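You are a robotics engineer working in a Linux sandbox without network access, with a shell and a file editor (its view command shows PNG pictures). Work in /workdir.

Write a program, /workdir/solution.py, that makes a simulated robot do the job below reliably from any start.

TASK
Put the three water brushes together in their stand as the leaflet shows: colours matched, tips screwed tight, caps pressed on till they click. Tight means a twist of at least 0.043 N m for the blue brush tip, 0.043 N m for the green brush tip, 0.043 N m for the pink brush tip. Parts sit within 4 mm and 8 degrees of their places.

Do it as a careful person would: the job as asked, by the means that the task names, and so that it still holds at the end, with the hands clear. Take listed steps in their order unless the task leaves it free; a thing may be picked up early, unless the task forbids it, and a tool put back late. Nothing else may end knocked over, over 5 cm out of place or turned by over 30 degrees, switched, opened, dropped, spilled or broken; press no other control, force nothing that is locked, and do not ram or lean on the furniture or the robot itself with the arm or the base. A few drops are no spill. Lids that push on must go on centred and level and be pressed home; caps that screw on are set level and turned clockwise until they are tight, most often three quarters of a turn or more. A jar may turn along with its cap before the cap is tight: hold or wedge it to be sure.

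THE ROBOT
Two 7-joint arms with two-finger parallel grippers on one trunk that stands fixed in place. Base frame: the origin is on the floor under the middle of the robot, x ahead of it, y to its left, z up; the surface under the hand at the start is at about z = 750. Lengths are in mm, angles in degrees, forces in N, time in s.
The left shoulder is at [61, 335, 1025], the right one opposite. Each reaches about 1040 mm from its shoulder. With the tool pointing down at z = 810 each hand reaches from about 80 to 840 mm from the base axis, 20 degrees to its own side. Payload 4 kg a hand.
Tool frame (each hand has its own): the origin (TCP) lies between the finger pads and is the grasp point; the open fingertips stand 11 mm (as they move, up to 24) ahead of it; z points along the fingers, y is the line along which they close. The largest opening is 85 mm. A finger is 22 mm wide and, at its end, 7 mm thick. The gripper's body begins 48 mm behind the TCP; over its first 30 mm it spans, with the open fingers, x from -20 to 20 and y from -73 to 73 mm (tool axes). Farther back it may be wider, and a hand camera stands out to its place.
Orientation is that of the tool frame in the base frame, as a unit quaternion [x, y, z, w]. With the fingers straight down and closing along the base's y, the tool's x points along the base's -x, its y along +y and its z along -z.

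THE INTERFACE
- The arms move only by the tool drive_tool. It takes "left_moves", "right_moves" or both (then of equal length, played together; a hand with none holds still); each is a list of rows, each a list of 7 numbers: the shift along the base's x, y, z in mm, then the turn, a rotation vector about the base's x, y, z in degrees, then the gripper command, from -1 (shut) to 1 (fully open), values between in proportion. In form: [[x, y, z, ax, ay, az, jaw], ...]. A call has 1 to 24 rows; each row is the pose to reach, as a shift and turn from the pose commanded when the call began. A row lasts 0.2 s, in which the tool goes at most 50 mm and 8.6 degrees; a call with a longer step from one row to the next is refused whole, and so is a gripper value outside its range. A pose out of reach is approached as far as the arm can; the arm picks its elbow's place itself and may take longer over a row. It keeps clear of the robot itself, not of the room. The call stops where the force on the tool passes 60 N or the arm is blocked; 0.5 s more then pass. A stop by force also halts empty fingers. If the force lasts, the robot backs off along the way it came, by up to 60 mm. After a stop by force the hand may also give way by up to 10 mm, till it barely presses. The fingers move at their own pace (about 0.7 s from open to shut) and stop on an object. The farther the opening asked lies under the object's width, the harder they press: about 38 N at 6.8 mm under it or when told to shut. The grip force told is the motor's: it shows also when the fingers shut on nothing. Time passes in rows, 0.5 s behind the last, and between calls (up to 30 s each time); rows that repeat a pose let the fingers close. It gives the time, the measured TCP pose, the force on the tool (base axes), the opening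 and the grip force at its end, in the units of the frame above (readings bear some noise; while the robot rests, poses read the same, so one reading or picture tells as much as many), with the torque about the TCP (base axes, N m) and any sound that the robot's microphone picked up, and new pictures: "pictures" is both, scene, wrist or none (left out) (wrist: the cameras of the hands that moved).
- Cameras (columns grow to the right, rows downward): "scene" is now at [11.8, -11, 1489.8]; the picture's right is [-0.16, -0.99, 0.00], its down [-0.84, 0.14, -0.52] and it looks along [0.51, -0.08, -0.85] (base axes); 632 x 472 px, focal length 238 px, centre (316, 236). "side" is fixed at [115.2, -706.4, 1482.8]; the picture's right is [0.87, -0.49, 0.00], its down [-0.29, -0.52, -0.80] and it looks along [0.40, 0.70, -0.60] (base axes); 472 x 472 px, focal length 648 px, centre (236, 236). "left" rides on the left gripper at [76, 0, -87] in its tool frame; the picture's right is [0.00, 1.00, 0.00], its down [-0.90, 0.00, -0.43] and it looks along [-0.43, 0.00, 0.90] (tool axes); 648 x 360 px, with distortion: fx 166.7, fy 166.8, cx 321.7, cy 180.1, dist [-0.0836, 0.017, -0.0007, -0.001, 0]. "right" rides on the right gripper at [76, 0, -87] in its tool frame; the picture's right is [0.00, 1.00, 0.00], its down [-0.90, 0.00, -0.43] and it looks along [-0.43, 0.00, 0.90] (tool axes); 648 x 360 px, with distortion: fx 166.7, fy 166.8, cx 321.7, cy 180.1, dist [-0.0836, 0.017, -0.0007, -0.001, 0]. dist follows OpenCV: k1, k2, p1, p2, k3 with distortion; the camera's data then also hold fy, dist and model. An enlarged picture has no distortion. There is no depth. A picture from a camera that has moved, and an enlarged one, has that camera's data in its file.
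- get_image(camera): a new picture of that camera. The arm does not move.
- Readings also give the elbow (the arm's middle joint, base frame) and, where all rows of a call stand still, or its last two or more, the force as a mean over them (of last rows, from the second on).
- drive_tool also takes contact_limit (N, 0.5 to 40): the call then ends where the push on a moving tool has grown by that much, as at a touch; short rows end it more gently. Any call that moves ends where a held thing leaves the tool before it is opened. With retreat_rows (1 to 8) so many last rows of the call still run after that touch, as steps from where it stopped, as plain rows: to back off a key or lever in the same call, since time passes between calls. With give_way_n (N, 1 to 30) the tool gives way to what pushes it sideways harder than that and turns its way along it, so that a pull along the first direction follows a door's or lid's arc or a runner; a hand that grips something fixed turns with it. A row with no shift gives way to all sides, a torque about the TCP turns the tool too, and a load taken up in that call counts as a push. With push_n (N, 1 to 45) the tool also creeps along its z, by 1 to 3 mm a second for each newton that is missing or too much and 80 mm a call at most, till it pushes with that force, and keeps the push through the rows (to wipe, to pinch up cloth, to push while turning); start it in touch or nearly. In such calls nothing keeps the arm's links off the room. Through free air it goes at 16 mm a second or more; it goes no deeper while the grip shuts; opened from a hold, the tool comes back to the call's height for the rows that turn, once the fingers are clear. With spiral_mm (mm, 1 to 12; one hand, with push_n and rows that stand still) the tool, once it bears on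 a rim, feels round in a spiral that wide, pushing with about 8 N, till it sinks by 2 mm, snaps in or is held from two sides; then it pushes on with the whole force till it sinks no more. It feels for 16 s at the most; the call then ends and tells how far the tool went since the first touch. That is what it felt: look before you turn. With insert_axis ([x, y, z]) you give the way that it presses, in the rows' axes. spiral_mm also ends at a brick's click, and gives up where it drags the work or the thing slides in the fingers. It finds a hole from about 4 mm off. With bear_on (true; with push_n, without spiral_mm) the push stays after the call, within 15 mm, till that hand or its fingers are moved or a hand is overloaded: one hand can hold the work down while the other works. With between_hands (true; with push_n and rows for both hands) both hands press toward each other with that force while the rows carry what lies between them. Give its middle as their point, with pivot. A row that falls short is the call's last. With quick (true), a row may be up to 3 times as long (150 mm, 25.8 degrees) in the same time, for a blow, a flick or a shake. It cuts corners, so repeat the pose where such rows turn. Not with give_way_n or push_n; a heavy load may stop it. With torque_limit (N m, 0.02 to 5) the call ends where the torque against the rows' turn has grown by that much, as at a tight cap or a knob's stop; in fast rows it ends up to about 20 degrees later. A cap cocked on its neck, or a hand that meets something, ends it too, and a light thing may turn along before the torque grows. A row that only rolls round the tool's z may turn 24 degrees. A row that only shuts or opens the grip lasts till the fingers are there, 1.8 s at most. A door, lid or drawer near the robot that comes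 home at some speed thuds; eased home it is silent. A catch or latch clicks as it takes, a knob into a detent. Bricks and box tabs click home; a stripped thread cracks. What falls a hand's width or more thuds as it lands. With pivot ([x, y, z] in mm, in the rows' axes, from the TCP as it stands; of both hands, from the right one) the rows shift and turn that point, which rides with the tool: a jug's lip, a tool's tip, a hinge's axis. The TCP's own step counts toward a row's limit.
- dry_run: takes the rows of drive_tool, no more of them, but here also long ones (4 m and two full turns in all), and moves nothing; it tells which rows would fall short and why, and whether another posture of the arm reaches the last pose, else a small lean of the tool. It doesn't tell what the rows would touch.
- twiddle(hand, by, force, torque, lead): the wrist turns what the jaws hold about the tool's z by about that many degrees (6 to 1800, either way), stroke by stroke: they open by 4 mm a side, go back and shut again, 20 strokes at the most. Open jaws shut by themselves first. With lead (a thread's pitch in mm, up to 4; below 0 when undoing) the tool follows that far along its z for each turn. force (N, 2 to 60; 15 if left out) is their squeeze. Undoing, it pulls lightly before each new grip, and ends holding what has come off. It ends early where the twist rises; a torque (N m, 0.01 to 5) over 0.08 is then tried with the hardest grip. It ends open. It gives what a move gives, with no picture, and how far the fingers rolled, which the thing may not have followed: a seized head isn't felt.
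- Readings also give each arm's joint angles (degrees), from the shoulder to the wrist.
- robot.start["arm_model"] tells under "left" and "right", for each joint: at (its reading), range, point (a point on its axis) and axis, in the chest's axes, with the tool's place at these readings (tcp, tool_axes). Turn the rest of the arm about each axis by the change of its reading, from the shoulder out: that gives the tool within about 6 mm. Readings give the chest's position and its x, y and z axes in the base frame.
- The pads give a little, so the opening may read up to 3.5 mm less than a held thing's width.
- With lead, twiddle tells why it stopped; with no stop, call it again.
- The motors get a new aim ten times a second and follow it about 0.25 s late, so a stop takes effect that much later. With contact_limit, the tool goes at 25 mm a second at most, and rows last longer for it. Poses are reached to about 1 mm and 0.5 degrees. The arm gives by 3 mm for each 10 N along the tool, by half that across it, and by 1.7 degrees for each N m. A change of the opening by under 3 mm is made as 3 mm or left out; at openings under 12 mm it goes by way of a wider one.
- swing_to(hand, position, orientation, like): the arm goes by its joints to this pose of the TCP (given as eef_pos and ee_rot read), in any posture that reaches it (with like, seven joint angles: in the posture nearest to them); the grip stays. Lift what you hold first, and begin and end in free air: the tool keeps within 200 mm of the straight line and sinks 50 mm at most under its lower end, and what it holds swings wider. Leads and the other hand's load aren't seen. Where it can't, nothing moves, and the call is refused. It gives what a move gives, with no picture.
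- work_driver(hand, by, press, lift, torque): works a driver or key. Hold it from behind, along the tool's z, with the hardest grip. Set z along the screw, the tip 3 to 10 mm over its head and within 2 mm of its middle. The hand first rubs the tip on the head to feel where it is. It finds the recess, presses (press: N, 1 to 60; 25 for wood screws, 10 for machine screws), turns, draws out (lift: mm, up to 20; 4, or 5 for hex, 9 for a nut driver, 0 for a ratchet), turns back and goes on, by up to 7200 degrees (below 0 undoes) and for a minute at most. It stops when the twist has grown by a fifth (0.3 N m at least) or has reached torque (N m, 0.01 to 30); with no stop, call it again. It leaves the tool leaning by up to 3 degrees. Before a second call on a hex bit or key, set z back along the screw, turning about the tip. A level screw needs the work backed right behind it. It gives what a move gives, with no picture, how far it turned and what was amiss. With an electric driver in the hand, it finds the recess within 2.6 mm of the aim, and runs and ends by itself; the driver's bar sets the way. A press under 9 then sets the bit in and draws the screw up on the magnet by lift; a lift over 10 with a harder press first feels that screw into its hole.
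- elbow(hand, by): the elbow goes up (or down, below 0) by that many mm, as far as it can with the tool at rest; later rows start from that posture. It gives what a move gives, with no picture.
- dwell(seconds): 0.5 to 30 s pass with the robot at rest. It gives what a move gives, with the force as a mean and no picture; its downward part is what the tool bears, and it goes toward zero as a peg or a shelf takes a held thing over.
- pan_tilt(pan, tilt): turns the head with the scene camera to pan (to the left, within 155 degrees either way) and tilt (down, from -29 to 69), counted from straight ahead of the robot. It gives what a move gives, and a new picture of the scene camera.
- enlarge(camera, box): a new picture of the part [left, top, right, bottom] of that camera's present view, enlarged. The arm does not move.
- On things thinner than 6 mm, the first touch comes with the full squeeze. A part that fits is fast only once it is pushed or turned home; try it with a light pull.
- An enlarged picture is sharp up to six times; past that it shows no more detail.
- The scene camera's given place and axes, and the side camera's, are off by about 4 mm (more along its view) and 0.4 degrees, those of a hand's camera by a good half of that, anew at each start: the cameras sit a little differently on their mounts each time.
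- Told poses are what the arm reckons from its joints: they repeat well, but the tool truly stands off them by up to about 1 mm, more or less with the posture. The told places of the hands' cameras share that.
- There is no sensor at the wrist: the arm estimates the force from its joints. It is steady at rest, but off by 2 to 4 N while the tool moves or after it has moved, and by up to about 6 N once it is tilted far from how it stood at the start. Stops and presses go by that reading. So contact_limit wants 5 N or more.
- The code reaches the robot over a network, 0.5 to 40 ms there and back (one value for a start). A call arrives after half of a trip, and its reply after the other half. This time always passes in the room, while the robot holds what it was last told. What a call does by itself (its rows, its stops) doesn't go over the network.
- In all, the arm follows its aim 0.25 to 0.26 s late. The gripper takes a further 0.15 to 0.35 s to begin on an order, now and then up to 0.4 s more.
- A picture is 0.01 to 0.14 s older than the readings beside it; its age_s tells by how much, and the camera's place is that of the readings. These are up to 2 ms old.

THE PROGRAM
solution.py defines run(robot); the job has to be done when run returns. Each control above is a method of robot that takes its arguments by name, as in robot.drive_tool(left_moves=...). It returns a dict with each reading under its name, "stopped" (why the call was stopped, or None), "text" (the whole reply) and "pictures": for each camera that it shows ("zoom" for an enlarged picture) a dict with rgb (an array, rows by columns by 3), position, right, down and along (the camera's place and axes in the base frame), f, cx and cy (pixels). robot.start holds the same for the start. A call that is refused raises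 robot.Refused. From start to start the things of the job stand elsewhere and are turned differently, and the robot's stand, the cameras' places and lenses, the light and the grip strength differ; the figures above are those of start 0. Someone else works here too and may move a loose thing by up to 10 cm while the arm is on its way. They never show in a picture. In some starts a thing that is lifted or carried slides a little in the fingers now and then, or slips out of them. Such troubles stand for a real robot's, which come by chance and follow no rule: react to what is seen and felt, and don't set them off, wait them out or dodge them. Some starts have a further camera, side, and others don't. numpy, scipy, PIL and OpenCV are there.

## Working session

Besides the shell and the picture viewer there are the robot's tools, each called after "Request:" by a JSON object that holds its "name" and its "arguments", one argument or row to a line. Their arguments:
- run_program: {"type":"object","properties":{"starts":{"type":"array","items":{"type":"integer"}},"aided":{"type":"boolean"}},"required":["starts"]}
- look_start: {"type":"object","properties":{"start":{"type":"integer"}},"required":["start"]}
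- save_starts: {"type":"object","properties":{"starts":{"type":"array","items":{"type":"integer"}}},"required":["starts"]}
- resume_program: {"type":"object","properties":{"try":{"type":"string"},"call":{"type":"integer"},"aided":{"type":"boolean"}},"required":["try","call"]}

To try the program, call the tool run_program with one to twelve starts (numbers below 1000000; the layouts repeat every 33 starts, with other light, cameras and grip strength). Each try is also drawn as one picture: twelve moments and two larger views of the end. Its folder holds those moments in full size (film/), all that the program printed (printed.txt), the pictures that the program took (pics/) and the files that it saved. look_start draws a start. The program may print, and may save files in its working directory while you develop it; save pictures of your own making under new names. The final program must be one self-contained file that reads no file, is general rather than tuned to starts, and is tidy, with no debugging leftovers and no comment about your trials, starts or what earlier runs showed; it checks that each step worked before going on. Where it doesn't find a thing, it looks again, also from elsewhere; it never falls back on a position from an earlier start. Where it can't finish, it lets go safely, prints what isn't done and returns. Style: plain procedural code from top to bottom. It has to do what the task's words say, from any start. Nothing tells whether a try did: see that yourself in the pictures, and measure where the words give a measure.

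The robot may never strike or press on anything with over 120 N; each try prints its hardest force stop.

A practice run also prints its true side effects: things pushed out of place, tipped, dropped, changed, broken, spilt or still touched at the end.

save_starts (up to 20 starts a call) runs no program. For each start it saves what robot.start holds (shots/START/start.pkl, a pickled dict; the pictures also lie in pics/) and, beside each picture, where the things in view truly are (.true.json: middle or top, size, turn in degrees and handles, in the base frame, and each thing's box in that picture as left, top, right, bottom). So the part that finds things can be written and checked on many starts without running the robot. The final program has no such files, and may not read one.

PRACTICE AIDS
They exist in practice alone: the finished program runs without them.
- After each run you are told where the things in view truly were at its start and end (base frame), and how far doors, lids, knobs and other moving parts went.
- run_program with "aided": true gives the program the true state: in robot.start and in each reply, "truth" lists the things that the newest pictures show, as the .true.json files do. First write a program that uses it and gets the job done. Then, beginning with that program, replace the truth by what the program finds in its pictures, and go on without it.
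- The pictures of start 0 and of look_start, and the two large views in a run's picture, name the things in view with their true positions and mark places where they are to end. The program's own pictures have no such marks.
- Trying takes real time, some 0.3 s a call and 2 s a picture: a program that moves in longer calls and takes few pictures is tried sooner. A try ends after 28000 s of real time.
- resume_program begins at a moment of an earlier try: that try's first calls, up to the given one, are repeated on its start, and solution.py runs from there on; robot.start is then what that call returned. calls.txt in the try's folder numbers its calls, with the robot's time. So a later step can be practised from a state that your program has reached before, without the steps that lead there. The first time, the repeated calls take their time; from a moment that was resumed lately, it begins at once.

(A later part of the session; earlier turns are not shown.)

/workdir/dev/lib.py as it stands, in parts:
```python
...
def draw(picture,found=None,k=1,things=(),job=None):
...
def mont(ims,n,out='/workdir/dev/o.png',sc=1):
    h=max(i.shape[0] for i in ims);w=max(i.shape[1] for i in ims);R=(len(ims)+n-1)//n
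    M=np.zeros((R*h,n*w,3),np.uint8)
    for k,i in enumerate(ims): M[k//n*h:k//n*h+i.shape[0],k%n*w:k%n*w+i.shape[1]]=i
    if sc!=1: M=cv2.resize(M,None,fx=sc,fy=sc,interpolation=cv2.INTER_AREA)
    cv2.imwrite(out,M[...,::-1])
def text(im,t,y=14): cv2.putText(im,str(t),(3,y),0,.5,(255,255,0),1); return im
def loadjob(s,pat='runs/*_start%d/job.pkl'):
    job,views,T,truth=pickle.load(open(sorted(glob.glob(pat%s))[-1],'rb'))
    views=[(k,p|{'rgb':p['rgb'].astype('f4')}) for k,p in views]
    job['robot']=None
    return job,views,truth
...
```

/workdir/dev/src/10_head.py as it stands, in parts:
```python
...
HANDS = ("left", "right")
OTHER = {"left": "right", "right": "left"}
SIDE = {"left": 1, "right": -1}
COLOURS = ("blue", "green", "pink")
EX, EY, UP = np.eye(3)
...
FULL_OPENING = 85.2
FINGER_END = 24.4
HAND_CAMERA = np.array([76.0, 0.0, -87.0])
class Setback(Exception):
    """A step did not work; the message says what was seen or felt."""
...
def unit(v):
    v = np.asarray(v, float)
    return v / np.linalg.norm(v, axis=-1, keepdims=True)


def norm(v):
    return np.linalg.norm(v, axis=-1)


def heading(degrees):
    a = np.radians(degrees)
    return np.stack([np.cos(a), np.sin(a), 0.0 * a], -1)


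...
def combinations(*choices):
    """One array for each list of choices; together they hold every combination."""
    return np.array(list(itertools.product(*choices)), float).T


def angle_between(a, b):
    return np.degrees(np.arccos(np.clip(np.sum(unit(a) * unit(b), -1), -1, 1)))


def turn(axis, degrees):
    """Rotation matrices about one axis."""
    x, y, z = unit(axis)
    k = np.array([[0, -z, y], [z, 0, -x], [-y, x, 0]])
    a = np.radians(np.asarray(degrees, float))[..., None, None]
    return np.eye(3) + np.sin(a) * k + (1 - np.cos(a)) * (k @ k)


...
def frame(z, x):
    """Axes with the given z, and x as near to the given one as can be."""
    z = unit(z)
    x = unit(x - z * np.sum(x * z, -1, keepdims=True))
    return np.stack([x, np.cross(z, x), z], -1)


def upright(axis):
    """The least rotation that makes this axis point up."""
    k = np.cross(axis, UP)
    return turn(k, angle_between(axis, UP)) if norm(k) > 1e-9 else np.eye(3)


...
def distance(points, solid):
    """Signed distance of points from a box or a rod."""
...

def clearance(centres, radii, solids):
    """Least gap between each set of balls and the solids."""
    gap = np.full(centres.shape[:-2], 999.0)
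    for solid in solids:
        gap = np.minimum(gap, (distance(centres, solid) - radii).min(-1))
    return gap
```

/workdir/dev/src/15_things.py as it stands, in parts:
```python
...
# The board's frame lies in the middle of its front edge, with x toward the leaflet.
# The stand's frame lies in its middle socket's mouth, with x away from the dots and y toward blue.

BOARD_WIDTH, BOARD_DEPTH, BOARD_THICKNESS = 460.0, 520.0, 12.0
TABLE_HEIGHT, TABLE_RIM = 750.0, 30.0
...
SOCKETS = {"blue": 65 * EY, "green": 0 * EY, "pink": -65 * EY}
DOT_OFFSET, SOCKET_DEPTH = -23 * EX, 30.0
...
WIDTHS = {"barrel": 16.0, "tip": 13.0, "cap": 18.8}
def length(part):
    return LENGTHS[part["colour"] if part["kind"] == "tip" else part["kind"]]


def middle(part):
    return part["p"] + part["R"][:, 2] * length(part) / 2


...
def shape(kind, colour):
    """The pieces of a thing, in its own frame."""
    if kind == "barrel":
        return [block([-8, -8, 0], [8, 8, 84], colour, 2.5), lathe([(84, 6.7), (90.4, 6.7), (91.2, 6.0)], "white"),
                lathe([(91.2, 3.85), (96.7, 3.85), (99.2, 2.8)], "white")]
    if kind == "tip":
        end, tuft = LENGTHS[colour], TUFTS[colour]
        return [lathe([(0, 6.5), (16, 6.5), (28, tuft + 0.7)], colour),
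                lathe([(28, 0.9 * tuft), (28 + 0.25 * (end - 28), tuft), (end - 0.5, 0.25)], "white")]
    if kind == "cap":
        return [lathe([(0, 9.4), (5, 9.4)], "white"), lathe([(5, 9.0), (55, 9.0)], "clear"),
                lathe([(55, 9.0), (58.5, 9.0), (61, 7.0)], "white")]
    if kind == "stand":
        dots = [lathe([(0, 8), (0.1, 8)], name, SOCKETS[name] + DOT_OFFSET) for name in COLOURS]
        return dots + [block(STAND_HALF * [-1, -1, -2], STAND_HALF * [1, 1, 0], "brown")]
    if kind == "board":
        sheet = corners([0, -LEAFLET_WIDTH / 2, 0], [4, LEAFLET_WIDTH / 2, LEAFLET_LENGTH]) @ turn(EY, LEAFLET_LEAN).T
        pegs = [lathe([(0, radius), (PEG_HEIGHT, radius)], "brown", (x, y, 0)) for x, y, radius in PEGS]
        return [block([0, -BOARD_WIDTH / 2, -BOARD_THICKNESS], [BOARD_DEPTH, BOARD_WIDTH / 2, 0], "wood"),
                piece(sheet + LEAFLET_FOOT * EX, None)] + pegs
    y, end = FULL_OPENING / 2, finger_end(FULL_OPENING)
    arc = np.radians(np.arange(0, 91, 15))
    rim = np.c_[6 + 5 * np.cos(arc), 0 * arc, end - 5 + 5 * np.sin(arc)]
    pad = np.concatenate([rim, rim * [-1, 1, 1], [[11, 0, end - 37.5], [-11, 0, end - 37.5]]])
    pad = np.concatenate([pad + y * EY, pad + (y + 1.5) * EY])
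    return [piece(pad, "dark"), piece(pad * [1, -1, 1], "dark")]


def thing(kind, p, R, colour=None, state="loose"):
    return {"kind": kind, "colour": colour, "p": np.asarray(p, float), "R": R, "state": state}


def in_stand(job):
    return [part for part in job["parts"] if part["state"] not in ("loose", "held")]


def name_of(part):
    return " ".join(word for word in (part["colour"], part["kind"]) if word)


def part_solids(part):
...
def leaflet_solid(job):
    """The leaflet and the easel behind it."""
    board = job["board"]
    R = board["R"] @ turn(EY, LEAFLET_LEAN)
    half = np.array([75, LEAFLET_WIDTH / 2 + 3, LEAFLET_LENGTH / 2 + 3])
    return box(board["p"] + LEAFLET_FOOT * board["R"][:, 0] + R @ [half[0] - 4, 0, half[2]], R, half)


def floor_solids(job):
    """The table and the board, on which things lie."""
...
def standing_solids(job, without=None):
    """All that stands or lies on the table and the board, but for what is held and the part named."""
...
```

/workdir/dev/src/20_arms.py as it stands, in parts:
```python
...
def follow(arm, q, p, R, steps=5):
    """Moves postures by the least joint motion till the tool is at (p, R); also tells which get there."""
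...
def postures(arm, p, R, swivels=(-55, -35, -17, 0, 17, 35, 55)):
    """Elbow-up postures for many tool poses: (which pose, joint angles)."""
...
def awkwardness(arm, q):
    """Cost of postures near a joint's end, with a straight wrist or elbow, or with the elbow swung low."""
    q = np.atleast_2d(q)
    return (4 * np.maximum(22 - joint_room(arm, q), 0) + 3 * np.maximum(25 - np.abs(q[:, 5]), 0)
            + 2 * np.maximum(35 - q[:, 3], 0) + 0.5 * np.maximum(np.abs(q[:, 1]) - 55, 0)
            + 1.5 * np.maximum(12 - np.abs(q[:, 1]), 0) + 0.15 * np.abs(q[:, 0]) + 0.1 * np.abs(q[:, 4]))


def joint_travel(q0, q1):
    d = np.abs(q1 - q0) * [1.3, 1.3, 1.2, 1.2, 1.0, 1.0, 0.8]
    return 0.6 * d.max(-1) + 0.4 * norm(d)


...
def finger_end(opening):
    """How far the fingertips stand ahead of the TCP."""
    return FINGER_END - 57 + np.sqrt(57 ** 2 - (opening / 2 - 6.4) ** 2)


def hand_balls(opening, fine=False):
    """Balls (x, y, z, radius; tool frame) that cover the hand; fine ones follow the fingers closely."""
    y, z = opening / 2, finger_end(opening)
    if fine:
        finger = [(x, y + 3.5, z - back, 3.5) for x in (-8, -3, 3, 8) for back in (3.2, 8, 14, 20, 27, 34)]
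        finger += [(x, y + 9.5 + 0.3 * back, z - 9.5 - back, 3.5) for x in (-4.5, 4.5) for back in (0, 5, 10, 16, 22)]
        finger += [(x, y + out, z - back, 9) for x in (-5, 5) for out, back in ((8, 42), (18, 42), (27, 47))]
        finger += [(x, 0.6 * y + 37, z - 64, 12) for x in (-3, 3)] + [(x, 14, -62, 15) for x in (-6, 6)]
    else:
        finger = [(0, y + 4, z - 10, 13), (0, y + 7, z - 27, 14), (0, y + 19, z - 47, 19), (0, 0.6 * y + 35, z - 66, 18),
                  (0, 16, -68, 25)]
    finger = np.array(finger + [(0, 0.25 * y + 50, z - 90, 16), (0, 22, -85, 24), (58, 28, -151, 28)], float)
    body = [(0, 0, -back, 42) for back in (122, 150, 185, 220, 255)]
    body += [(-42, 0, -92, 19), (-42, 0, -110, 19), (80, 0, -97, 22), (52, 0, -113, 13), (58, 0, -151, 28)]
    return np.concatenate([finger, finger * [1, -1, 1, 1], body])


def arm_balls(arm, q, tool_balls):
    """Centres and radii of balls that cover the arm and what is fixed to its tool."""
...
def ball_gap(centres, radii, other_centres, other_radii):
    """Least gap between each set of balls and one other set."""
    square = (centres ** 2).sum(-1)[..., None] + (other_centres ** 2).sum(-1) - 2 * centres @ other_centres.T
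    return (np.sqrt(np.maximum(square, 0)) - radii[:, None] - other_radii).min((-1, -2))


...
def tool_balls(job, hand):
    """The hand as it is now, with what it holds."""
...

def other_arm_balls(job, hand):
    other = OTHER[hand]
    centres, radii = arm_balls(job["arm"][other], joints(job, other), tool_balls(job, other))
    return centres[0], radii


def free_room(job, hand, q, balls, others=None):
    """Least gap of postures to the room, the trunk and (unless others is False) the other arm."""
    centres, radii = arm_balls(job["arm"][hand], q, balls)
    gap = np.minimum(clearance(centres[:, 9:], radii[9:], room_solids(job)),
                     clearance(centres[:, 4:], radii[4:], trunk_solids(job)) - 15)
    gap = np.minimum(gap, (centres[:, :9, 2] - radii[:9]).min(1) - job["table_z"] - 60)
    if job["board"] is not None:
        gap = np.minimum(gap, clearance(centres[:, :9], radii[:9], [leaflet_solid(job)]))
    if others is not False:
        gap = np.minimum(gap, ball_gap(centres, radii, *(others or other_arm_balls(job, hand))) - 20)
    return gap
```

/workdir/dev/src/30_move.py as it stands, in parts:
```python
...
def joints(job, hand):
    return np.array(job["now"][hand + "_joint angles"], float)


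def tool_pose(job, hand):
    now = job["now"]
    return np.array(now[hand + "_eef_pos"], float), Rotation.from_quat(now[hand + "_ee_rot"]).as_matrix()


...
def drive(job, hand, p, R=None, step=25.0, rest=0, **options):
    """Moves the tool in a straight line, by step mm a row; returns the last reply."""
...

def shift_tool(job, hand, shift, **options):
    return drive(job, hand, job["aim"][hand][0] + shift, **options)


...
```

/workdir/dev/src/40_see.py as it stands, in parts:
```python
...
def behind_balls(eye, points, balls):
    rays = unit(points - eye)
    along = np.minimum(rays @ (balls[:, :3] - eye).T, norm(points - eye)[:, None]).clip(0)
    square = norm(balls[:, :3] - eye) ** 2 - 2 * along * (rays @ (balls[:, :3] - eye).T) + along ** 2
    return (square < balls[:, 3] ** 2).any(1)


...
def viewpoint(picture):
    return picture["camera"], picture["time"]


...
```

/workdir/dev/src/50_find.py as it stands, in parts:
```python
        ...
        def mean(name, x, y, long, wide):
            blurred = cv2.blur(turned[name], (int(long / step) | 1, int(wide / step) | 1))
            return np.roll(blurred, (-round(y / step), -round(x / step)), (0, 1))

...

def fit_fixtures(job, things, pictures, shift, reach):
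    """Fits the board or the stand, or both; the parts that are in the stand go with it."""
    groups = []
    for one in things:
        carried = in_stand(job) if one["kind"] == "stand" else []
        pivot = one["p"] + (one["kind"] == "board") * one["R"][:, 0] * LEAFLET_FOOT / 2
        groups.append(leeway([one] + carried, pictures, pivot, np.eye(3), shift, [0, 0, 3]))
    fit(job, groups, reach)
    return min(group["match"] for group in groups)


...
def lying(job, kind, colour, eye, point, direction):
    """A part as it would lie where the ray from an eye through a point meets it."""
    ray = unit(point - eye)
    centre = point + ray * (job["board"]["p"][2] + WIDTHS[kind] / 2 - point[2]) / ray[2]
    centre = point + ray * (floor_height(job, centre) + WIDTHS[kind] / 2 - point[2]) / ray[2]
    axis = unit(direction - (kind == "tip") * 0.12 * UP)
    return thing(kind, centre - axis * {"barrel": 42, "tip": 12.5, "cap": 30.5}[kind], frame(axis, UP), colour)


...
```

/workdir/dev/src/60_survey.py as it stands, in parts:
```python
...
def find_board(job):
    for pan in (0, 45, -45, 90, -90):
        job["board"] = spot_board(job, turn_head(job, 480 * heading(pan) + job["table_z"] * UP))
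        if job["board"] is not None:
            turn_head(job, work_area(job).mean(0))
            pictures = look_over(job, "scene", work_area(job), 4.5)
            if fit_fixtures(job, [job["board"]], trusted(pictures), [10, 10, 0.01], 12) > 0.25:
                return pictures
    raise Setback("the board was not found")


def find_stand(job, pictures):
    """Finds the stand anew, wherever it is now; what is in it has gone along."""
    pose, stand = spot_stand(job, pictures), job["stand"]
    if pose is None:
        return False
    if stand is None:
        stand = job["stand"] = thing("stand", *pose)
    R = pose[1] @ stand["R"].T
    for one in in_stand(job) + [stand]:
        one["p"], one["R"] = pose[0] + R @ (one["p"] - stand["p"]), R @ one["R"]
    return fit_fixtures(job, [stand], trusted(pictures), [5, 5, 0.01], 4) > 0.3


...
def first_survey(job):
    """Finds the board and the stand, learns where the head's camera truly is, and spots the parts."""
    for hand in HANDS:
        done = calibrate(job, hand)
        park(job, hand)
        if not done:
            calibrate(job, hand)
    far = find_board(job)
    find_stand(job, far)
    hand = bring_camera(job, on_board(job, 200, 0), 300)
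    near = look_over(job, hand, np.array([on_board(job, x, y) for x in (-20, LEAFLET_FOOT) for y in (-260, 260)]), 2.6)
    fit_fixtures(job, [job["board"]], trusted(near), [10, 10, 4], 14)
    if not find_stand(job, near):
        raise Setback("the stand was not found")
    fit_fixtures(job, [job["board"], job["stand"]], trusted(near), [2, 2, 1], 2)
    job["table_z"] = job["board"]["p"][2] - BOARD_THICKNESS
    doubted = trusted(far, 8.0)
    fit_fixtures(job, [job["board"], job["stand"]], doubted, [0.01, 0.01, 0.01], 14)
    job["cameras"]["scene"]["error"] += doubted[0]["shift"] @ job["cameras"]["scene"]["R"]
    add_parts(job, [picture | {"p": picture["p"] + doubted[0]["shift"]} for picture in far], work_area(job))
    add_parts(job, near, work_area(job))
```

View /workdir/dev/o.png

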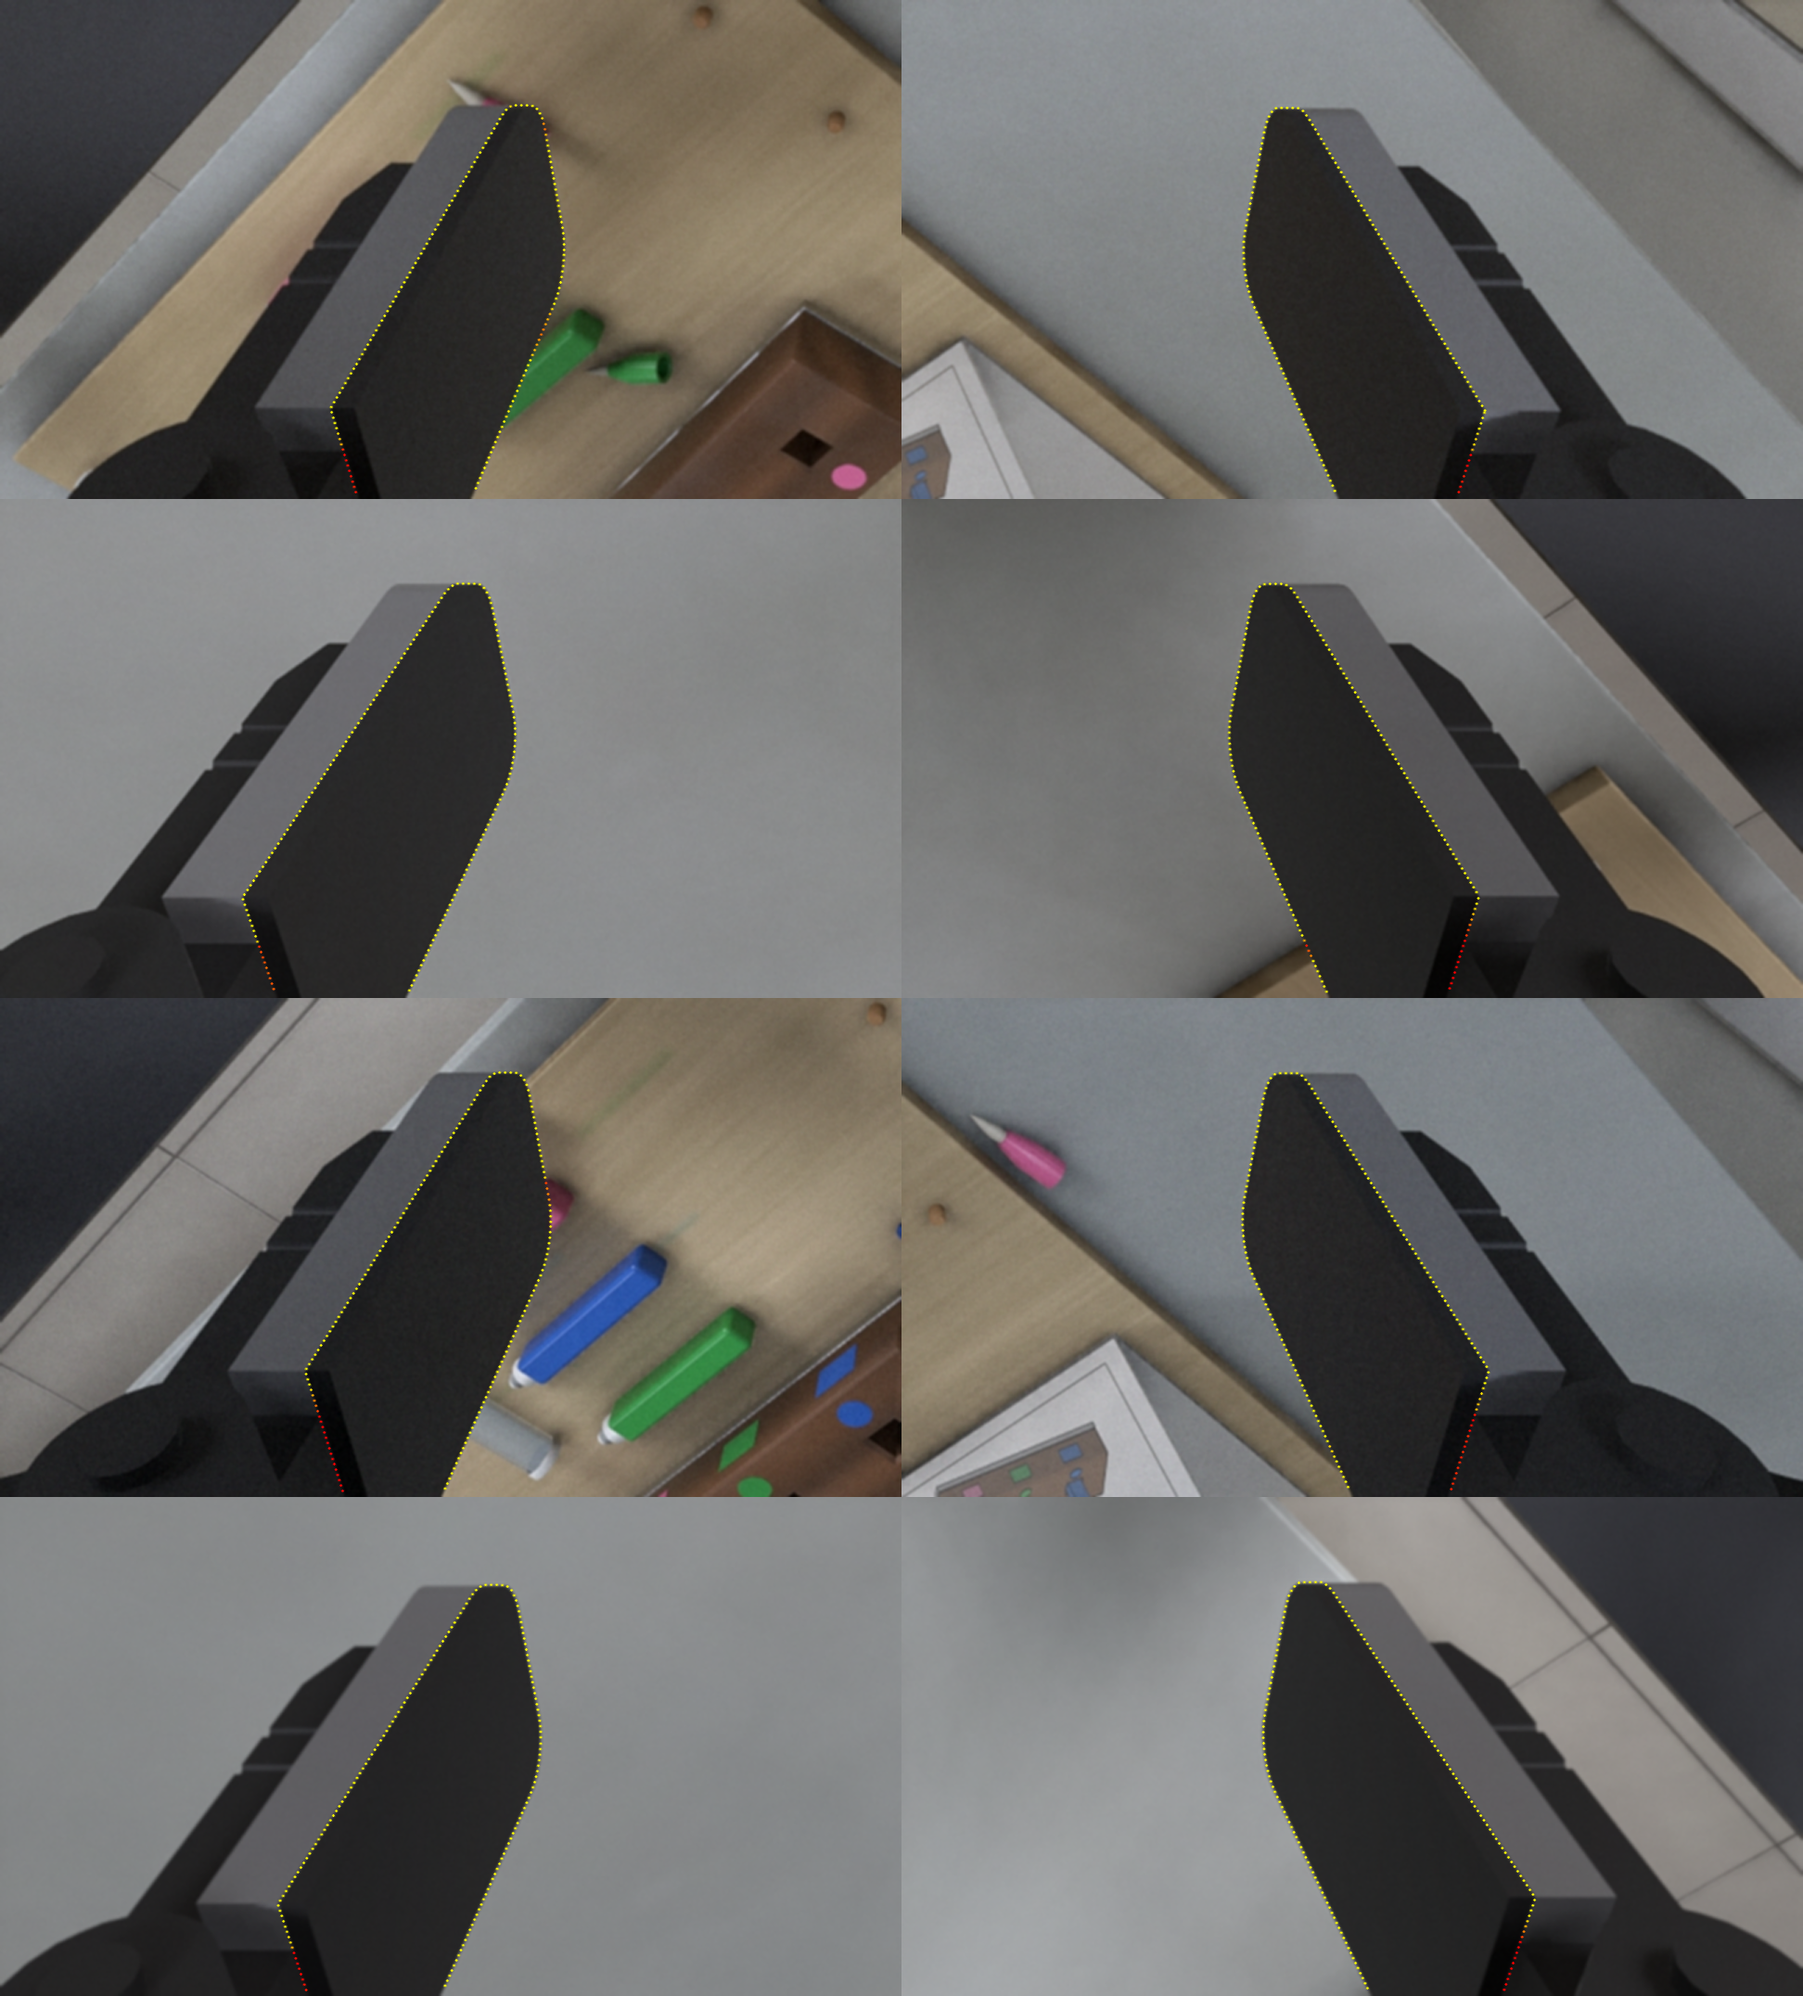

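```bash
cd /workdir && cat dev/exp7.py && python3 - <<'E'
s=open('dev/src/15_things.py').read()
s=s.replace("y, end = FULL_OPENING / 2, finger_end(FULL_OPENING)","y, end = FULL_OPENING / 2 + 0.3, finger_end(FULL_OPENING)")
s=s.replace('''def thing(kind, p, R, colour=None, state="loose"):
    return {"kind": kind, "colour": colour, "p": np.asarray(p, float), "R": R, "state": state}
''','''def thing(kind, p, R, colour=None, state="loose", brush=None):
    """A part's state is loose, held, set (on a brush, named by its colour) or done."""
    return {"kind": kind, "colour": colour, "p": np.asarray(p, float), "R": R, "state": state, "brush": brush}
''')
s=s.replace('''def in_stand(job):
    return [part for part in job["parts"] if part["state"] not in ("loose", "held")]
''','''def in_stand(job, brush=None):
    return [part for part in job["parts"] if part["brush"] and brush in (None, part["brush"])]


def placed(job, kind, brush):
    return next((part for part in in_stand(job, brush) if part["kind"] == kind), None)


def forget(job, parts):
    job["parts"] = [part for part in job["parts"] if not any(part is gone for gone in parts)]


def upper_end(part):
    return part["p"] + part["R"][:, 2] * length(part)
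''')
s=s.replace('''TUFTS =''','''SEATS = {"barrel": 0.0, "tip": 95.0, "cap": 87.0}
THREAD_TRAVEL = 3.0
TUFTS =''')
s=s.replace('''# The stand's frame lies in its middle socket's mouth, with x away from the dots and y toward blue.
''','''# The stand's frame lies in its middle socket's mouth, with x away from the dots and y toward blue.
# SEATS are the heights over a barrel's lower end at which parts rest before they are screwed or pressed.
''')
s=s.replace('''def in_stand(''','''KINDS = ("barrel", "tip", "cap")


def in_stand(''',1) if 0 else s
open('dev/src/15_things.py','w').write(s)
s=open('dev/src/10_head.py').read()
s=s.replace('''COLOURS =''','''KINDS = ("barrel", "tip", "cap")
COLOURS =''')
s=s.replace('''def clearance(centres, radii, solids):
    """Least gap between each set of balls and the solids."""
    gap = np.full(centres.shape[:-2], 999.0)
    for solid in solids:
        gap = np.minimum(gap, (distance(centres, solid) - radii).min(-1))
    return gap
''','''def clearance(centres, radii, solids):
    """Least gap between each set of balls and the solids; gaps over 80 mm count as 80."""
    gap = np.full(centres.shape[:-2], 80.0)
    if centres.size:
        low, high = centres.reshape(-1, 3).min(0), centres.reshape(-1, 3).max(0)
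        for solid in solids:
            if norm(np.clip(solid["p"], low, high) - solid["p"]) < norm(solid["half"]) + np.max(radii) + 80:
                gap = np.minimum(gap, (distance(centres, solid) - radii).min(-1))
    return gap
''')
open('dev/src/10_head.py','w').write(s)
s=open('dev/src/20_arms.py').read()
s=s.replace('''        finger += [(x, y + 9.5''','''        finger += [(x, y + out, z - 0.2, 0.2) for x in (-10.8, -4, 4, 10.8) for out in (0.2, 6.8)]
        finger += [(x, y + 9.5''')
s=s.replace('''def other_arm_balls(job, hand):
    other = OTHER[hand]
    centres, radii = arm_balls(job["arm"][other], joints(job, other), tool_balls(job, other))
    return centres[0], radii


def free_room(job, hand, q, balls, others=None):
    """Least gap of postures to the room, the trunk and (unless others is False) the other arm."""
    centres, radii = arm_balls(job["arm"][hand], q, balls)
''','''def free_room(job, hand, q, balls, alone=False):
    """Least gap of postures to the room, the trunk and the other arm (if alone, as that stands when parked)."""
    other = OTHER[hand]
    other_q = job["parked"][other] if alone else joints(job, other)
    other_centres, other_radii = arm_balls(job["arm"][other], other_q, tool_balls(job, other))
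    centres, radii = arm_balls(job["arm"][hand], q, balls)
''')
s=s.replace('''    if others is not False:
        gap = np.minimum(gap, ball_gap(centres, radii, *(others or other_arm_balls(job, hand))) - 20)
    return gap
''','''    return np.minimum(gap, ball_gap(centres, radii, other_centres[0], other_radii) - 20)
''')
open('dev/src/20_arms.py','w').write(s)
s=open('dev/src/40_see.py').read()
s=s.replace('''    return picture["camera"], picture["time"]''','''    """Pictures from one viewpoint share the error of their camera's place."""
    return picture["camera"], picture["time"] if picture["camera"] in HANDS else None''')
open('dev/src/40_see.py','w').write(s)
s=open('dev/src/50_find.py').read()
s=s.replace('''def fit_fixtures(job, things, pictures, shift, reach):''','''def fit_fixtures(job, things, pictures, shift, lift, reach):''')
s=s.replace('''np.eye(3), shift, [0, 0, 3]))''','''np.eye(3), [shift, shift, lift], [0, 0, 0.4 * shift]))''')
s=s.replace('''    axis = unit(direction - (kind == "tip") * 0.12 * UP)
    return thing(kind, centre - axis * {"barrel": 42, "tip": 12.5, "cap": 30.5}[kind], frame(axis, UP), colour)
''','''    slope = 0.2 if kind == "tip" and colour != "blue" else 0.0
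    axis = unit(direction - slope * UP)
    return thing(kind, centre + 4 * slope * UP - axis * {"barrel": 42, "tip": 12.5, "cap": 30.5}[kind], frame(axis, UP), colour)
''')
open('dev/src/50_find.py','w').write(s)
s=open('dev/src/60_survey.py').read()
s=s.replace("[10, 10, 0.01], 12","10, 0, 12").replace("[5, 5, 0.01], 4","5, 0, 4").replace("[10, 10, 4], 14","10, 4, 14").replace("[2, 2, 1], 2","2, 1, 2").replace("[0.01, 0.01, 0.01], 14","0, 0, 14")
open('dev/src/60_survey.py','w').write(s)
s=open('dev/src/30_move.py').read()
s=s.replace('''def shift_tool(job, hand, shift, **options):
    return drive(job, hand, job["aim"][hand][0] + shift, **options)
''','''def go(job, hand, p, R=None, **options):
    """A straight move that has to get there."""
    reply = drive(job, hand, p, R, **options)
    if reply["stopped"] or norm(tool_pose(job, hand)[0] - p) > 3:
        raise Setback("the %s hand did not get where it should: %s" % (hand, reply["stopped"] or "out of reach"))
''')
open('dev/src/30_move.py','w').write(s)
E
cat > dev/src/70_plan.py <<'E'


# ---------------------------------------------------------------- planning grips and placings
# A grip takes a part across its axis. Its tilt leans the hand toward the part's upper end, so that the
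# hand points as far below the level once the part stands upright. Its bite is how far the pads pass the axis.

GRIP_SPOTS = {"barrel": (60, 52, 68, 75), "tip": (9, 12, 6), "cap": (32, 24, 40, 48, 16)}
TILTS = (0, 10, 20, 30, 40, 50)
HOVER, FLOOR_GAP, LETTING_GO = 55.0, 1.8, 11.0


def working_balls(opening):
    """The hand for work near things: tight at the fingertips, with more to spare farther back."""
    balls = hand_balls(opening, True)
    balls[:, 2] += FINGER_END - finger_end(opening)
    balls[:, 3] += np.clip(-balls[:, 2] / 20, 0, 4)
    return balls


def hand_gap(p, R, balls, solids):
    return clearance(p[:, None] + balls[:, :3] @ R.transpose(0, 2, 1), balls[:, 3], solids)


def grip_pose(part, tilt, roll, flip, spot, bite):
    """Tool poses for arrays of grips, and the directions from which the hand comes."""
    axis = part["R"][:, 2]
    faces = np.r_[part["R"].T[:2], -part["R"].T[:2]]
    top = faces[faces[:, 2].argmax()] if part["kind"] == "barrel" else frame(axis, UP + 1e-6 * EX)[:, 0]
    top = turn(axis, roll) @ top
    sin, cos = np.sin(np.radians(tilt)), np.cos(np.radians(tilt))
    R = frame(-cos[:, None] * top - sin[:, None] * axis, flip[:, None] * axis)
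    x = np.clip(11 - bite / (2 * np.abs(sin) + 1e-6), 0, 11)
    pinch = np.c_[flip * np.sign(sin) * x, 0 * x, FINGER_END - (bite - (11 - x) * np.abs(sin)) / cos]
    return part["p"] + spot[:, None] * axis - np.einsum("nij,nj->ni", R, pinch), R, unit(top + UP)


def grips(job, part, tilts):
    """For each way to turn the hand, the best grip that leaves the fingers room; the best first."""
    kind, found = part["kind"], {}
    spots = GRIP_SPOTS[kind]
    tilt, roll, flip, choice = combinations(tilts, (0,) if kind == "barrel" else (0, 8, -8, 15, -15), (1, -1), range(len(spots)))
    spot, solids = np.take(spots, choice.astype(int)), standing_solids(job, part)
    for play, play_cost in ((6.5, 0), (4, 8), (2, 24)):
        balls = working_balls(WIDTHS[kind] + 2 * play)
        p, R, _ = grip_pose(part, tilt, roll, flip, spot, np.full(len(tilt), 3.0))
        bite = np.minimum(3 + hand_gap(p, R, balls, floor_solids(job)) - FLOOR_GAP, 8)
        for shallower in (0, 2.5):
            p, R, way = grip_pose(part, tilt, roll, flip, spot, bite - shallower)
            gap = np.where(bite - shallower > 2.5, hand_gap(p, R, balls, solids), 0)
            for lift in (10, 24, 40, HOVER):
                free = gap > 1
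                gap[free] = np.minimum(gap[free], hand_gap((p + lift * way)[free], R[free], balls, solids))
            cost = (play_cost + 0.5 * np.abs(tilt - 30) + np.abs(roll) + 25 * (flip < 0) + 4 * choice
                    + 6 * np.maximum(5.5 - bite + shallower, 0) + 7 * np.maximum(4 - gap, 0))
            for i in np.flatnonzero(gap > 1):
                if cost[i] < found.get((tilt[i], roll[i], flip[i]), {"cost": np.inf})["cost"]:
                    found[tilt[i], roll[i], flip[i]] = {
                        "p": p[i], "R": R[i], "way": way[i], "opening": WIDTHS[kind] + 2 * play, "cost": cost[i],
                        "recipe": np.array([tilt[i], roll[i], flip[i], spot[i], bite[i] - shallower])}
    return sorted(found.values(), key=lambda grip: grip["cost"])


def approaches(job, hand, p, R, rise, opening):
    """Postures at p + rise from which the tool can go straight to p: (which pose, posture, cost)."""
    arm = job["arm"][hand]
    p, R = np.reshape(p, (-1, 3)), np.reshape(R, (-1, 3, 3))
    which, q = postures(arm, p + rise, R)
    if not len(q):
        return which, q, np.zeros(0)
    low, reached = follow(arm, q, p[which], R[which])
    reached &= free_room(job, hand, low, np.array([[0, 0, -255, 42.0]]), alone=True) > 8
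    reached &= free_room(job, hand, q, hand_balls(opening), alone=True) > 4
    cost = np.maximum(awkwardness(arm, q), awkwardness(arm, low)) + 2 * np.maximum(joint_travel(q, low) - 20, 0)
    return which[reached], q[reached], cost[reached]


def clear_height(job):
    """A height at which a part passes over all that stands in the stand."""
    return max([upper_end(part)[2] for part in in_stand(job)] + [job["stand"]["p"][2] + 15]) + 15


def seat(job, kind, brush):
    """The pose in which a part rests on its brush, and how far over that it begins to enter."""
    stand, barrel = job["stand"], placed(job, "barrel", brush)
    if kind == "barrel":
        return stand["p"] + stand["R"] @ SOCKETS[brush] - SOCKET_DEPTH * UP, stand["R"], SOCKET_DEPTH
    p = barrel["p"] + SEATS[kind] * barrel["R"][:, 2]
    return p, barrel["R"], (upper_end(placed(job, "tip" if kind == "cap" else "barrel", brush)) - p)[2]


def goal_on(job, kind, brush):
    """All the poses in which a part may be set on its brush."""
    p, R, entry = seat(job, kind, brush)
    R = R @ turn(UP, np.arange(0, 360, 90 if kind == "barrel" else 15))
    return {"p": np.tile(p, (len(R), 1)), "R": R, "cost": np.zeros(len(R)), "entry": entry, "rise": clear_height(job) - p[2]}


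def goal_aside(job, part):
    """Poses in which a part may be laid on the board, with room all round it."""
    x, y, direction = combinations(range(40, 260, 20), range(-160, 170, 20), range(0, 360, 30))
    centres = job["board"]["p"] + np.c_[x, y, 0 * x + WIDTHS[part["kind"]] / 2] @ job["board"]["R"].T
    axes = heading(direction)
    line = centres[:, None] + np.linspace(-0.5, 0.5, 5)[:, None] * length(part) * axes[:, None]
    tall = [solid for one in in_stand(job) for solid in part_solids(one)] + [leaflet_solid(job)]
    cost = (3 * np.maximum(50 - clearance(line, 0, standing_solids(job, part)), 0) + 0.05 * norm(centres - part["p"])
            + np.maximum(110 - norm(((centres - job["stand"]["p"]) @ job["stand"]["R"] * [1, 0.5, 0])), 0)
            + np.maximum(80 - clearance(line, 0, tall), 0) + 0.1 * angle_between(axes, -centres * [1, 1, 0]))
    best = np.concatenate([np.flatnonzero(direction == one)[np.argsort(cost[direction == one])[:2]] for one in set(direction)])
    return {"p": (centres - axes * length(part) / 2)[best], "R": frame(axes[best], UP), "cost": cost[best], "entry": None, "rise": 50.0}


def tool_at(goal, part, grip_p, grip_R):
    """Tool poses that bring a held part to a goal's poses; one that is laid down keeps the pads level with each other."""
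    R = goal["R"]
    if goal["entry"] is None:
        grip_R = frame(grip_R[:, 2], -UP)
    elif part["kind"] != "barrel":
        grip_R = frame(grip_R[:, 2], EY)
    R = R @ grip_R.T
    return goal["p"] - R @ grip_p, R


def head_view_cost(job, part, p, R, grip_p, grip_R):
    """Cost of tool poses in which the head's camera can't add to what the hand's camera sees of a held part."""
    eye, balls = job["cameras"]["scene"]["p"], hand_balls(WIDTHS[part["kind"]], True)
    line = grip_p + np.linspace(0, length(part), 8)[:, None] * grip_R[:, 2]
    cost = []
    for at, axes in zip(p, R):
        local = (eye - at) @ axes
        seen = 1 - behind_balls(local, line + 4 * unit(local - line), balls).mean()
        cost.append(40 * (1 - min(2 * seen, 1) * min(angle_between(local - grip_p, HAND_CAMERA - grip_p) / 45, 1)))
    return np.array(cost)


def placings(job, hand, part, grip_p, grip_R, goal):
    """Postures over a goal from which the hand can lower a part to it: (postures, their costs)."""
    p, R = tool_at(goal, part, grip_p, grip_R)
    width, solids = WIDTHS[part["kind"]], standing_solids(job, part)
    gap = hand_gap(p, R, working_balls(width), solids)
    for rise in np.linspace(0, goal["rise"], 5):
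        gap = np.minimum(gap, hand_gap(p + rise * UP, R, working_balls(width + LETTING_GO), solids))
    free = (gap > 0.8) & (hand_gap(p, R, working_balls(width)[-10:], floor_solids(job)) > 3)
    p, R, cost = p[free], R[free], goal["cost"][free] + 5 * np.maximum(4 - gap[free], 0)
    if goal["entry"] is not None and len(p):
        cost = cost + head_view_cost(job, part, p + (goal["entry"] + 6) * UP, R, grip_p, grip_R)
    which, q, effort = approaches(job, hand, p, R, goal["rise"] * UP, width)
    return q, cost[which] + effort


def plan_pick(job, part, goal, tilts=TILTS, enough=0.0):
    """The best hand, grip and posture to take a part and bring it to a goal, or None."""
    best, known = {"total": np.inf}, {}
    for grip in grips(job, part, tilts):
        if grip["cost"] > best["total"] - 70 or best["total"] < enough:
            break
        grip_p, grip_R = (part["p"] - grip["p"]) @ grip["R"], grip["R"].T @ part["R"]
        for hand in HANDS:
            _, q, cost = approaches(job, hand, grip["p"], grip["R"], HOVER * grip["way"], grip["opening"])
            if not len(q):
                continue
            key = (hand, *grip["recipe"][[0, 2, 3]])
            if key not in known:
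                known[key] = placings(job, hand, part, grip_p, grip_R, goal)
            ends, end_cost = known[key]
            if len(ends):
                total = (grip["cost"] + cost + 0.15 * joint_travel(q, joints(job, hand))
                         + (end_cost + 0.4 * joint_travel(q[:, None], ends)).min(1))
                if total.min() < best["total"]:
                    best = grip | {"hand": hand, "q": q[total.argmin()], "total": total.min()}
    return best if "hand" in best else None


def finished_job(job, kind):
    """The job as it will be while parts of this kind are set on: all earlier ones are in their places."""
    later = job | {"parts": [part for part in job["parts"] if KINDS.index(part["kind"]) >= KINDS.index(kind) or part["brush"]]}
    for earlier in KINDS[:KINDS.index(kind)]:
        for brush in COLOURS:
            if placed(later, earlier, brush) is None:
                p, R, _ = seat(later, earlier, brush)
                later["parts"].append(thing(earlier, p, R, brush, "done", brush))
    return later
E
cat > dev/t13.py <<'E'
exec(open('/workdir/dev/lib.py').read())
fits=pickle.load(open('/tmp/fits.pkl','rb'))
def goodjob(s):
    job,views,truth=loadjob(s)
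    for s2,k,g,c,n in fits:
        if s2==s: job['parts'][k]=g
    for p in job['parts']: p['brush']=None
    d=762-job['board']['p'][2]; job['board']['p'][2]=762; job['table_z']=750.; job['stand']['p'][2]=798
    for h in HANDS: job['now'][h+'_joint angles']=job['parked'][h]
    return job
if __name__=='__main__' and sys.argv[0].endswith('t13.py'):
  for s in map(int,sys.argv[1:]):
    job=goodjob(s); out=[]; t0=time.time()
    for part in job['parts']:
        later=finished_job(job,part['kind'])
        pl=plan_pick(later,part,goal_on(later,part['kind'],part['colour'] or 'green'))
        out.append('%s%s:'%(part['kind'][0],(part['colour'] or ' ')[0])+('NONE(%d)'%len(grips(later,part,(-45,-30,-15)+TILTS)) if pl is None else '%s t%d r%d f%d o%d %d'%(pl['hand'][0],*pl['recipe'][:3],pl['opening']-WIDTHS[part['kind']],pl['total'])))
    print(s,' | '.join(out),'%.0fs'%(time.time()-t0),flush=True)
E
(python3 dev/t13.py 0 1 4 5 6 7 8 > /tmp/a.txt 2>&1 &  python3 dev/t13.py 9 11 12 13 14 15 16 > /tmp/b.txt 2>&1; wait); cat /tmp/a.txt /tmp/b.txt
```

```text
def run_old7(robot):
    job=mkjob(robot); seated(job); h='right'; job['jaw'][h]=-1
    for k in range(9):
        r=shift_tool(job,h,-1.5*UP,step=1,rest=2); print(r[h+'_eef_pos'],r[h+'_force'],r['stopped'],[(k,r[k]) for k in r if 'sound' in k or 'heard' in k],r['text'].split('\n')[-1][:100])
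    look2(job,robot)
    shift_tool(job,h,30*UP)
    look2(job,robot)
0 bb:l t30 r0 f1 o13 86 | bg:l t20 r0 f1 o8 132 | bp:l t30 r0 f1 o13 88 | tb:l t10 r0 f1 o13 99 | tg:r t30 r0 f1 o13 107 | c :r t40 r0 f1 o13 85 | c :r t40 r0 f1 o13 81 | c :r t40 r0 f1 o13 96 | tp:NONE(4) 7s
1 bb:r t30 r0 f1 o13 105 | bg:r t30 r0 f1 o13 102 | bp:r t20 r0 f1 o13 94 | tb:l t0 r8 f-1 o13 139 | tg:r t10 r0 f1 o13 130 | tp:r t30 r0 f1 o13 109 | c :r t40 r0 f1 o13 93 | c :l t30 r0 f1 o13 96 | c :l t40 r0 f1 o13 110 13s
4 bb:l t30 r0 f1 o13 98 | bg:l t20 r0 f1 o8 125 | bp:l t30 r0 f1 o13 105 | tb:l t0 r0 f1 o13 119 | tg:NONE(0) | tp:r t10 r0 f1 o13 117 | c :r t40 r8 f1 o13 108 | c :l t20 r-8 f-1 o13 135 | c :l t40 r0 f1 o13 88 10s
5 bb:l t30 r0 f1 o13 109 | bg:l t20 r0 f1 o8 131 | bp:l t30 r0 f1 o13 106 | tb:r t30 r0 f1 o13 109 | tg:l t40 r0 f1 o13 103 | tp:l t0 r0 f1 o13 130 | c :r t30 r-8 f1 o13 119 | c :l t20 r15 f-1 o8 151 | c :l t30 r0 f-1 o13 114 10s
6 bb:l t30 r0 f1 o13 109 | bg:r t20 r0 f1 o8 139 | bp:l t30 r0 f1 o13 112 | tb:l t0 r0 f-1 o13 129 | tg:NONE(0) | tp:r t30 r0 f1 o13 116 | c :r t40 r0 f1 o13 87 | c :l t30 r0 f1 o13 97 | c :l t30 r0 f1 o13 99 12s
7 bb:l t30 r0 f1 o13 97 | bg:l t20 r0 f1 o8 124 | bp:l t30 r0 f1 o13 105 | tb:l t30 r0 f1 o13 103 | tg:r t10 r0 f1 o13 127 | tp:l t30 r0 f1 o13 97 | c :r t40 r0 f1 o13 90 | c :r t50 r0 f1 o13 91 | c :l t40 r0 f1 o13 96 11s
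8 bb:l t30 r0 f1 o13 95 | bg:l t20 r0 f1 o8 124 | bp:l t30 r0 f1 o13 99 | tb:l t10 r0 f1 o13 110 | tg:r t30 r8 f1 o8 155 | tp:NONE(0) | c :l t40 r0 f1 o13 89 | c :l t20 r-8 f1 o8 140 | c :r t40 r0 f1 o13 96 10s
9 bb:r t30 r0 f1 o13 108 | bg:r t40 r0 f1 o13 107 | bp:r t20 r0 f1 o13 102 | tb:l t10 r0 f-1 o13 129 | tg:r t40 r0 f1 o8 126 | tp:l t30 r0 f1 o13 90 | c :l t30 r0 f1 o13 91 | c :r t50 r8 f1 o13 94 | c :l t40 r0 f1 o13 85 11s
11 bb:r t30 r0 f1 o13 113 | bg:r t10 r0 f1 o13 146 | bp:r t30 r0 f1 o13 110 | tb:NONE(2) | tg:NONE(0) | tp:r t40 r0 f1 o13 105 | c :r t50 r0 f1 o13 108 | c :l t20 r-8 f-1 o13 135 | c :r t40 r0 f1 o13 96 8s
12 bb:l t40 r0 f1 o13 100 | bg:l t20 r0 f1 o8 138 | bp:l t40 r0 f1 o13 104 | tb:l t0 r0 f1 o13 102 | tg:r t30 r0 f1 o13 91 | tp:NONE(0) | c :r t40 r0 f1 o13 79 | c :l t30 r0 f1 o13 97 | c :r t30 r8 f1 o13 116 10s
13 bb:l t30 r0 f1 o13 104 | bg:r t20 r0 f1 o13 126 | bp:l t10 r0 f1 o13 134 | tb:NONE(0) | tg:r t30 r0 f1 o13 115 | tp:r t30 r0 f1 o13 91 | c :r t40 r0 f1 o13 81 | c :r t30 r-8 f1 o13 102 | c :r t40 r0 f1 o13 90 9s
14 bb:l t30 r0 f1 o13 114 | bg:l t20 r0 f1 o8 151 | bp:l t30 r0 f1 o13 114 | tb:r t30 r0 f1 o13 103 | tg:r t30 r0 f1 o13 103 | tp:r t30 r0 f1 o13 101 | c :l t20 r-15 f1 o13 143 | c :r t30 r0 f-1 o13 103 | c :r t20 r-15 f-1 o4 179 11s
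15 bb:l t30 r0 f1 o13 85 | bg:l t30 r0 f1 o13 87 | bp:l t30 r0 f1 o13 81 | tb:r t30 r0 f1 o13 108 | tg:l t30 r0 f1 o13 90 | tp:l t0 r0 f1 o13 108 | c :NONE(0) | c :r t30 r0 f1 o13 99 | c :r t40 r0 f1 o13 78 8s
16 bb:l t30 r0 f1 o13 98 | bg:l t20 r0 f1 o8 126 | bp:l t30 r0 f1 o13 104 | tb:l t40 r0 f1 o13 99 | tg:l t40 r0 f1 o13 94 | tp:r t0 r0 f1 o13 122 | c :r t30 r0 f-1 o13 113 | c :l t30 r0 f1 o13 96 | c :l t40 r0 f1 o13 97 9s
```

```bash
cd /workdir && cat > dev/t14.py <<'E'
exec(open('/workdir/dev/t13.py').read())
ims=[]
for s,name,j in [(0,'pink tip',0),(4,'green tip',0),(6,'green tip',0),(8,'pink tip',0),(11,'blue tip',0),(11,'green tip',0),(12,'pink tip',0),(13,'blue tip',0),(15,'cap',0)]:
    job=goodjob(s); views=loadjob(s)[1]
    k=[k for k,p in enumerate(job['parts']) if name_of(p)==name][j]; part=job['parts'][k]
    p=[p for i,p in views if i==k][0]
    b=job['board']; solids=standing_solids(job,part)+(floor_solids(job)[1:] if middle(part)[2]<764 else [])
    line=part['p']+np.array([0,8,16,28,length(part)])[:,None]*part['R'][:,2]
    print(s,name,[round(float(clearance(x[None],0,solids)),1) for x in line],len(grips(job,part,(-45,-30,-15)+TILTS)))
    ims.append(text(draw(p,None,1,[b,job['stand']],job)[:,60:-60].copy(),'%d %s'%(s,name)))
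mont(ims,3)
E
python3 dev/t14.py
```

```text
0 pink tip [29.9, 27.0, 24.1, 19.8, 13.3] 8
4 green tip [22.1, 21.2, 20.2, 18.8, 17.0] 0
6 green tip [10.2, 8.2, 6.5, 11.1, 6.9] 0
8 pink tip [16.9, 15.3, 13.8, 11.6, 8.2] 0
11 blue tip [24.7, 23.3, 22.0, 20.0, 18.2] 4
11 green tip [9.5, 11.8, 14.1, 17.7, 22.1] 0
12 pink tip [15.6, 15.0, 14.4, 13.4, 12.0] 0
13 blue tip [5.6, 6.9, 8.2, 10.1, 11.8] 0
15 cap [15.9, 15.7, 15.6, 15.3, 14.6] 0
```

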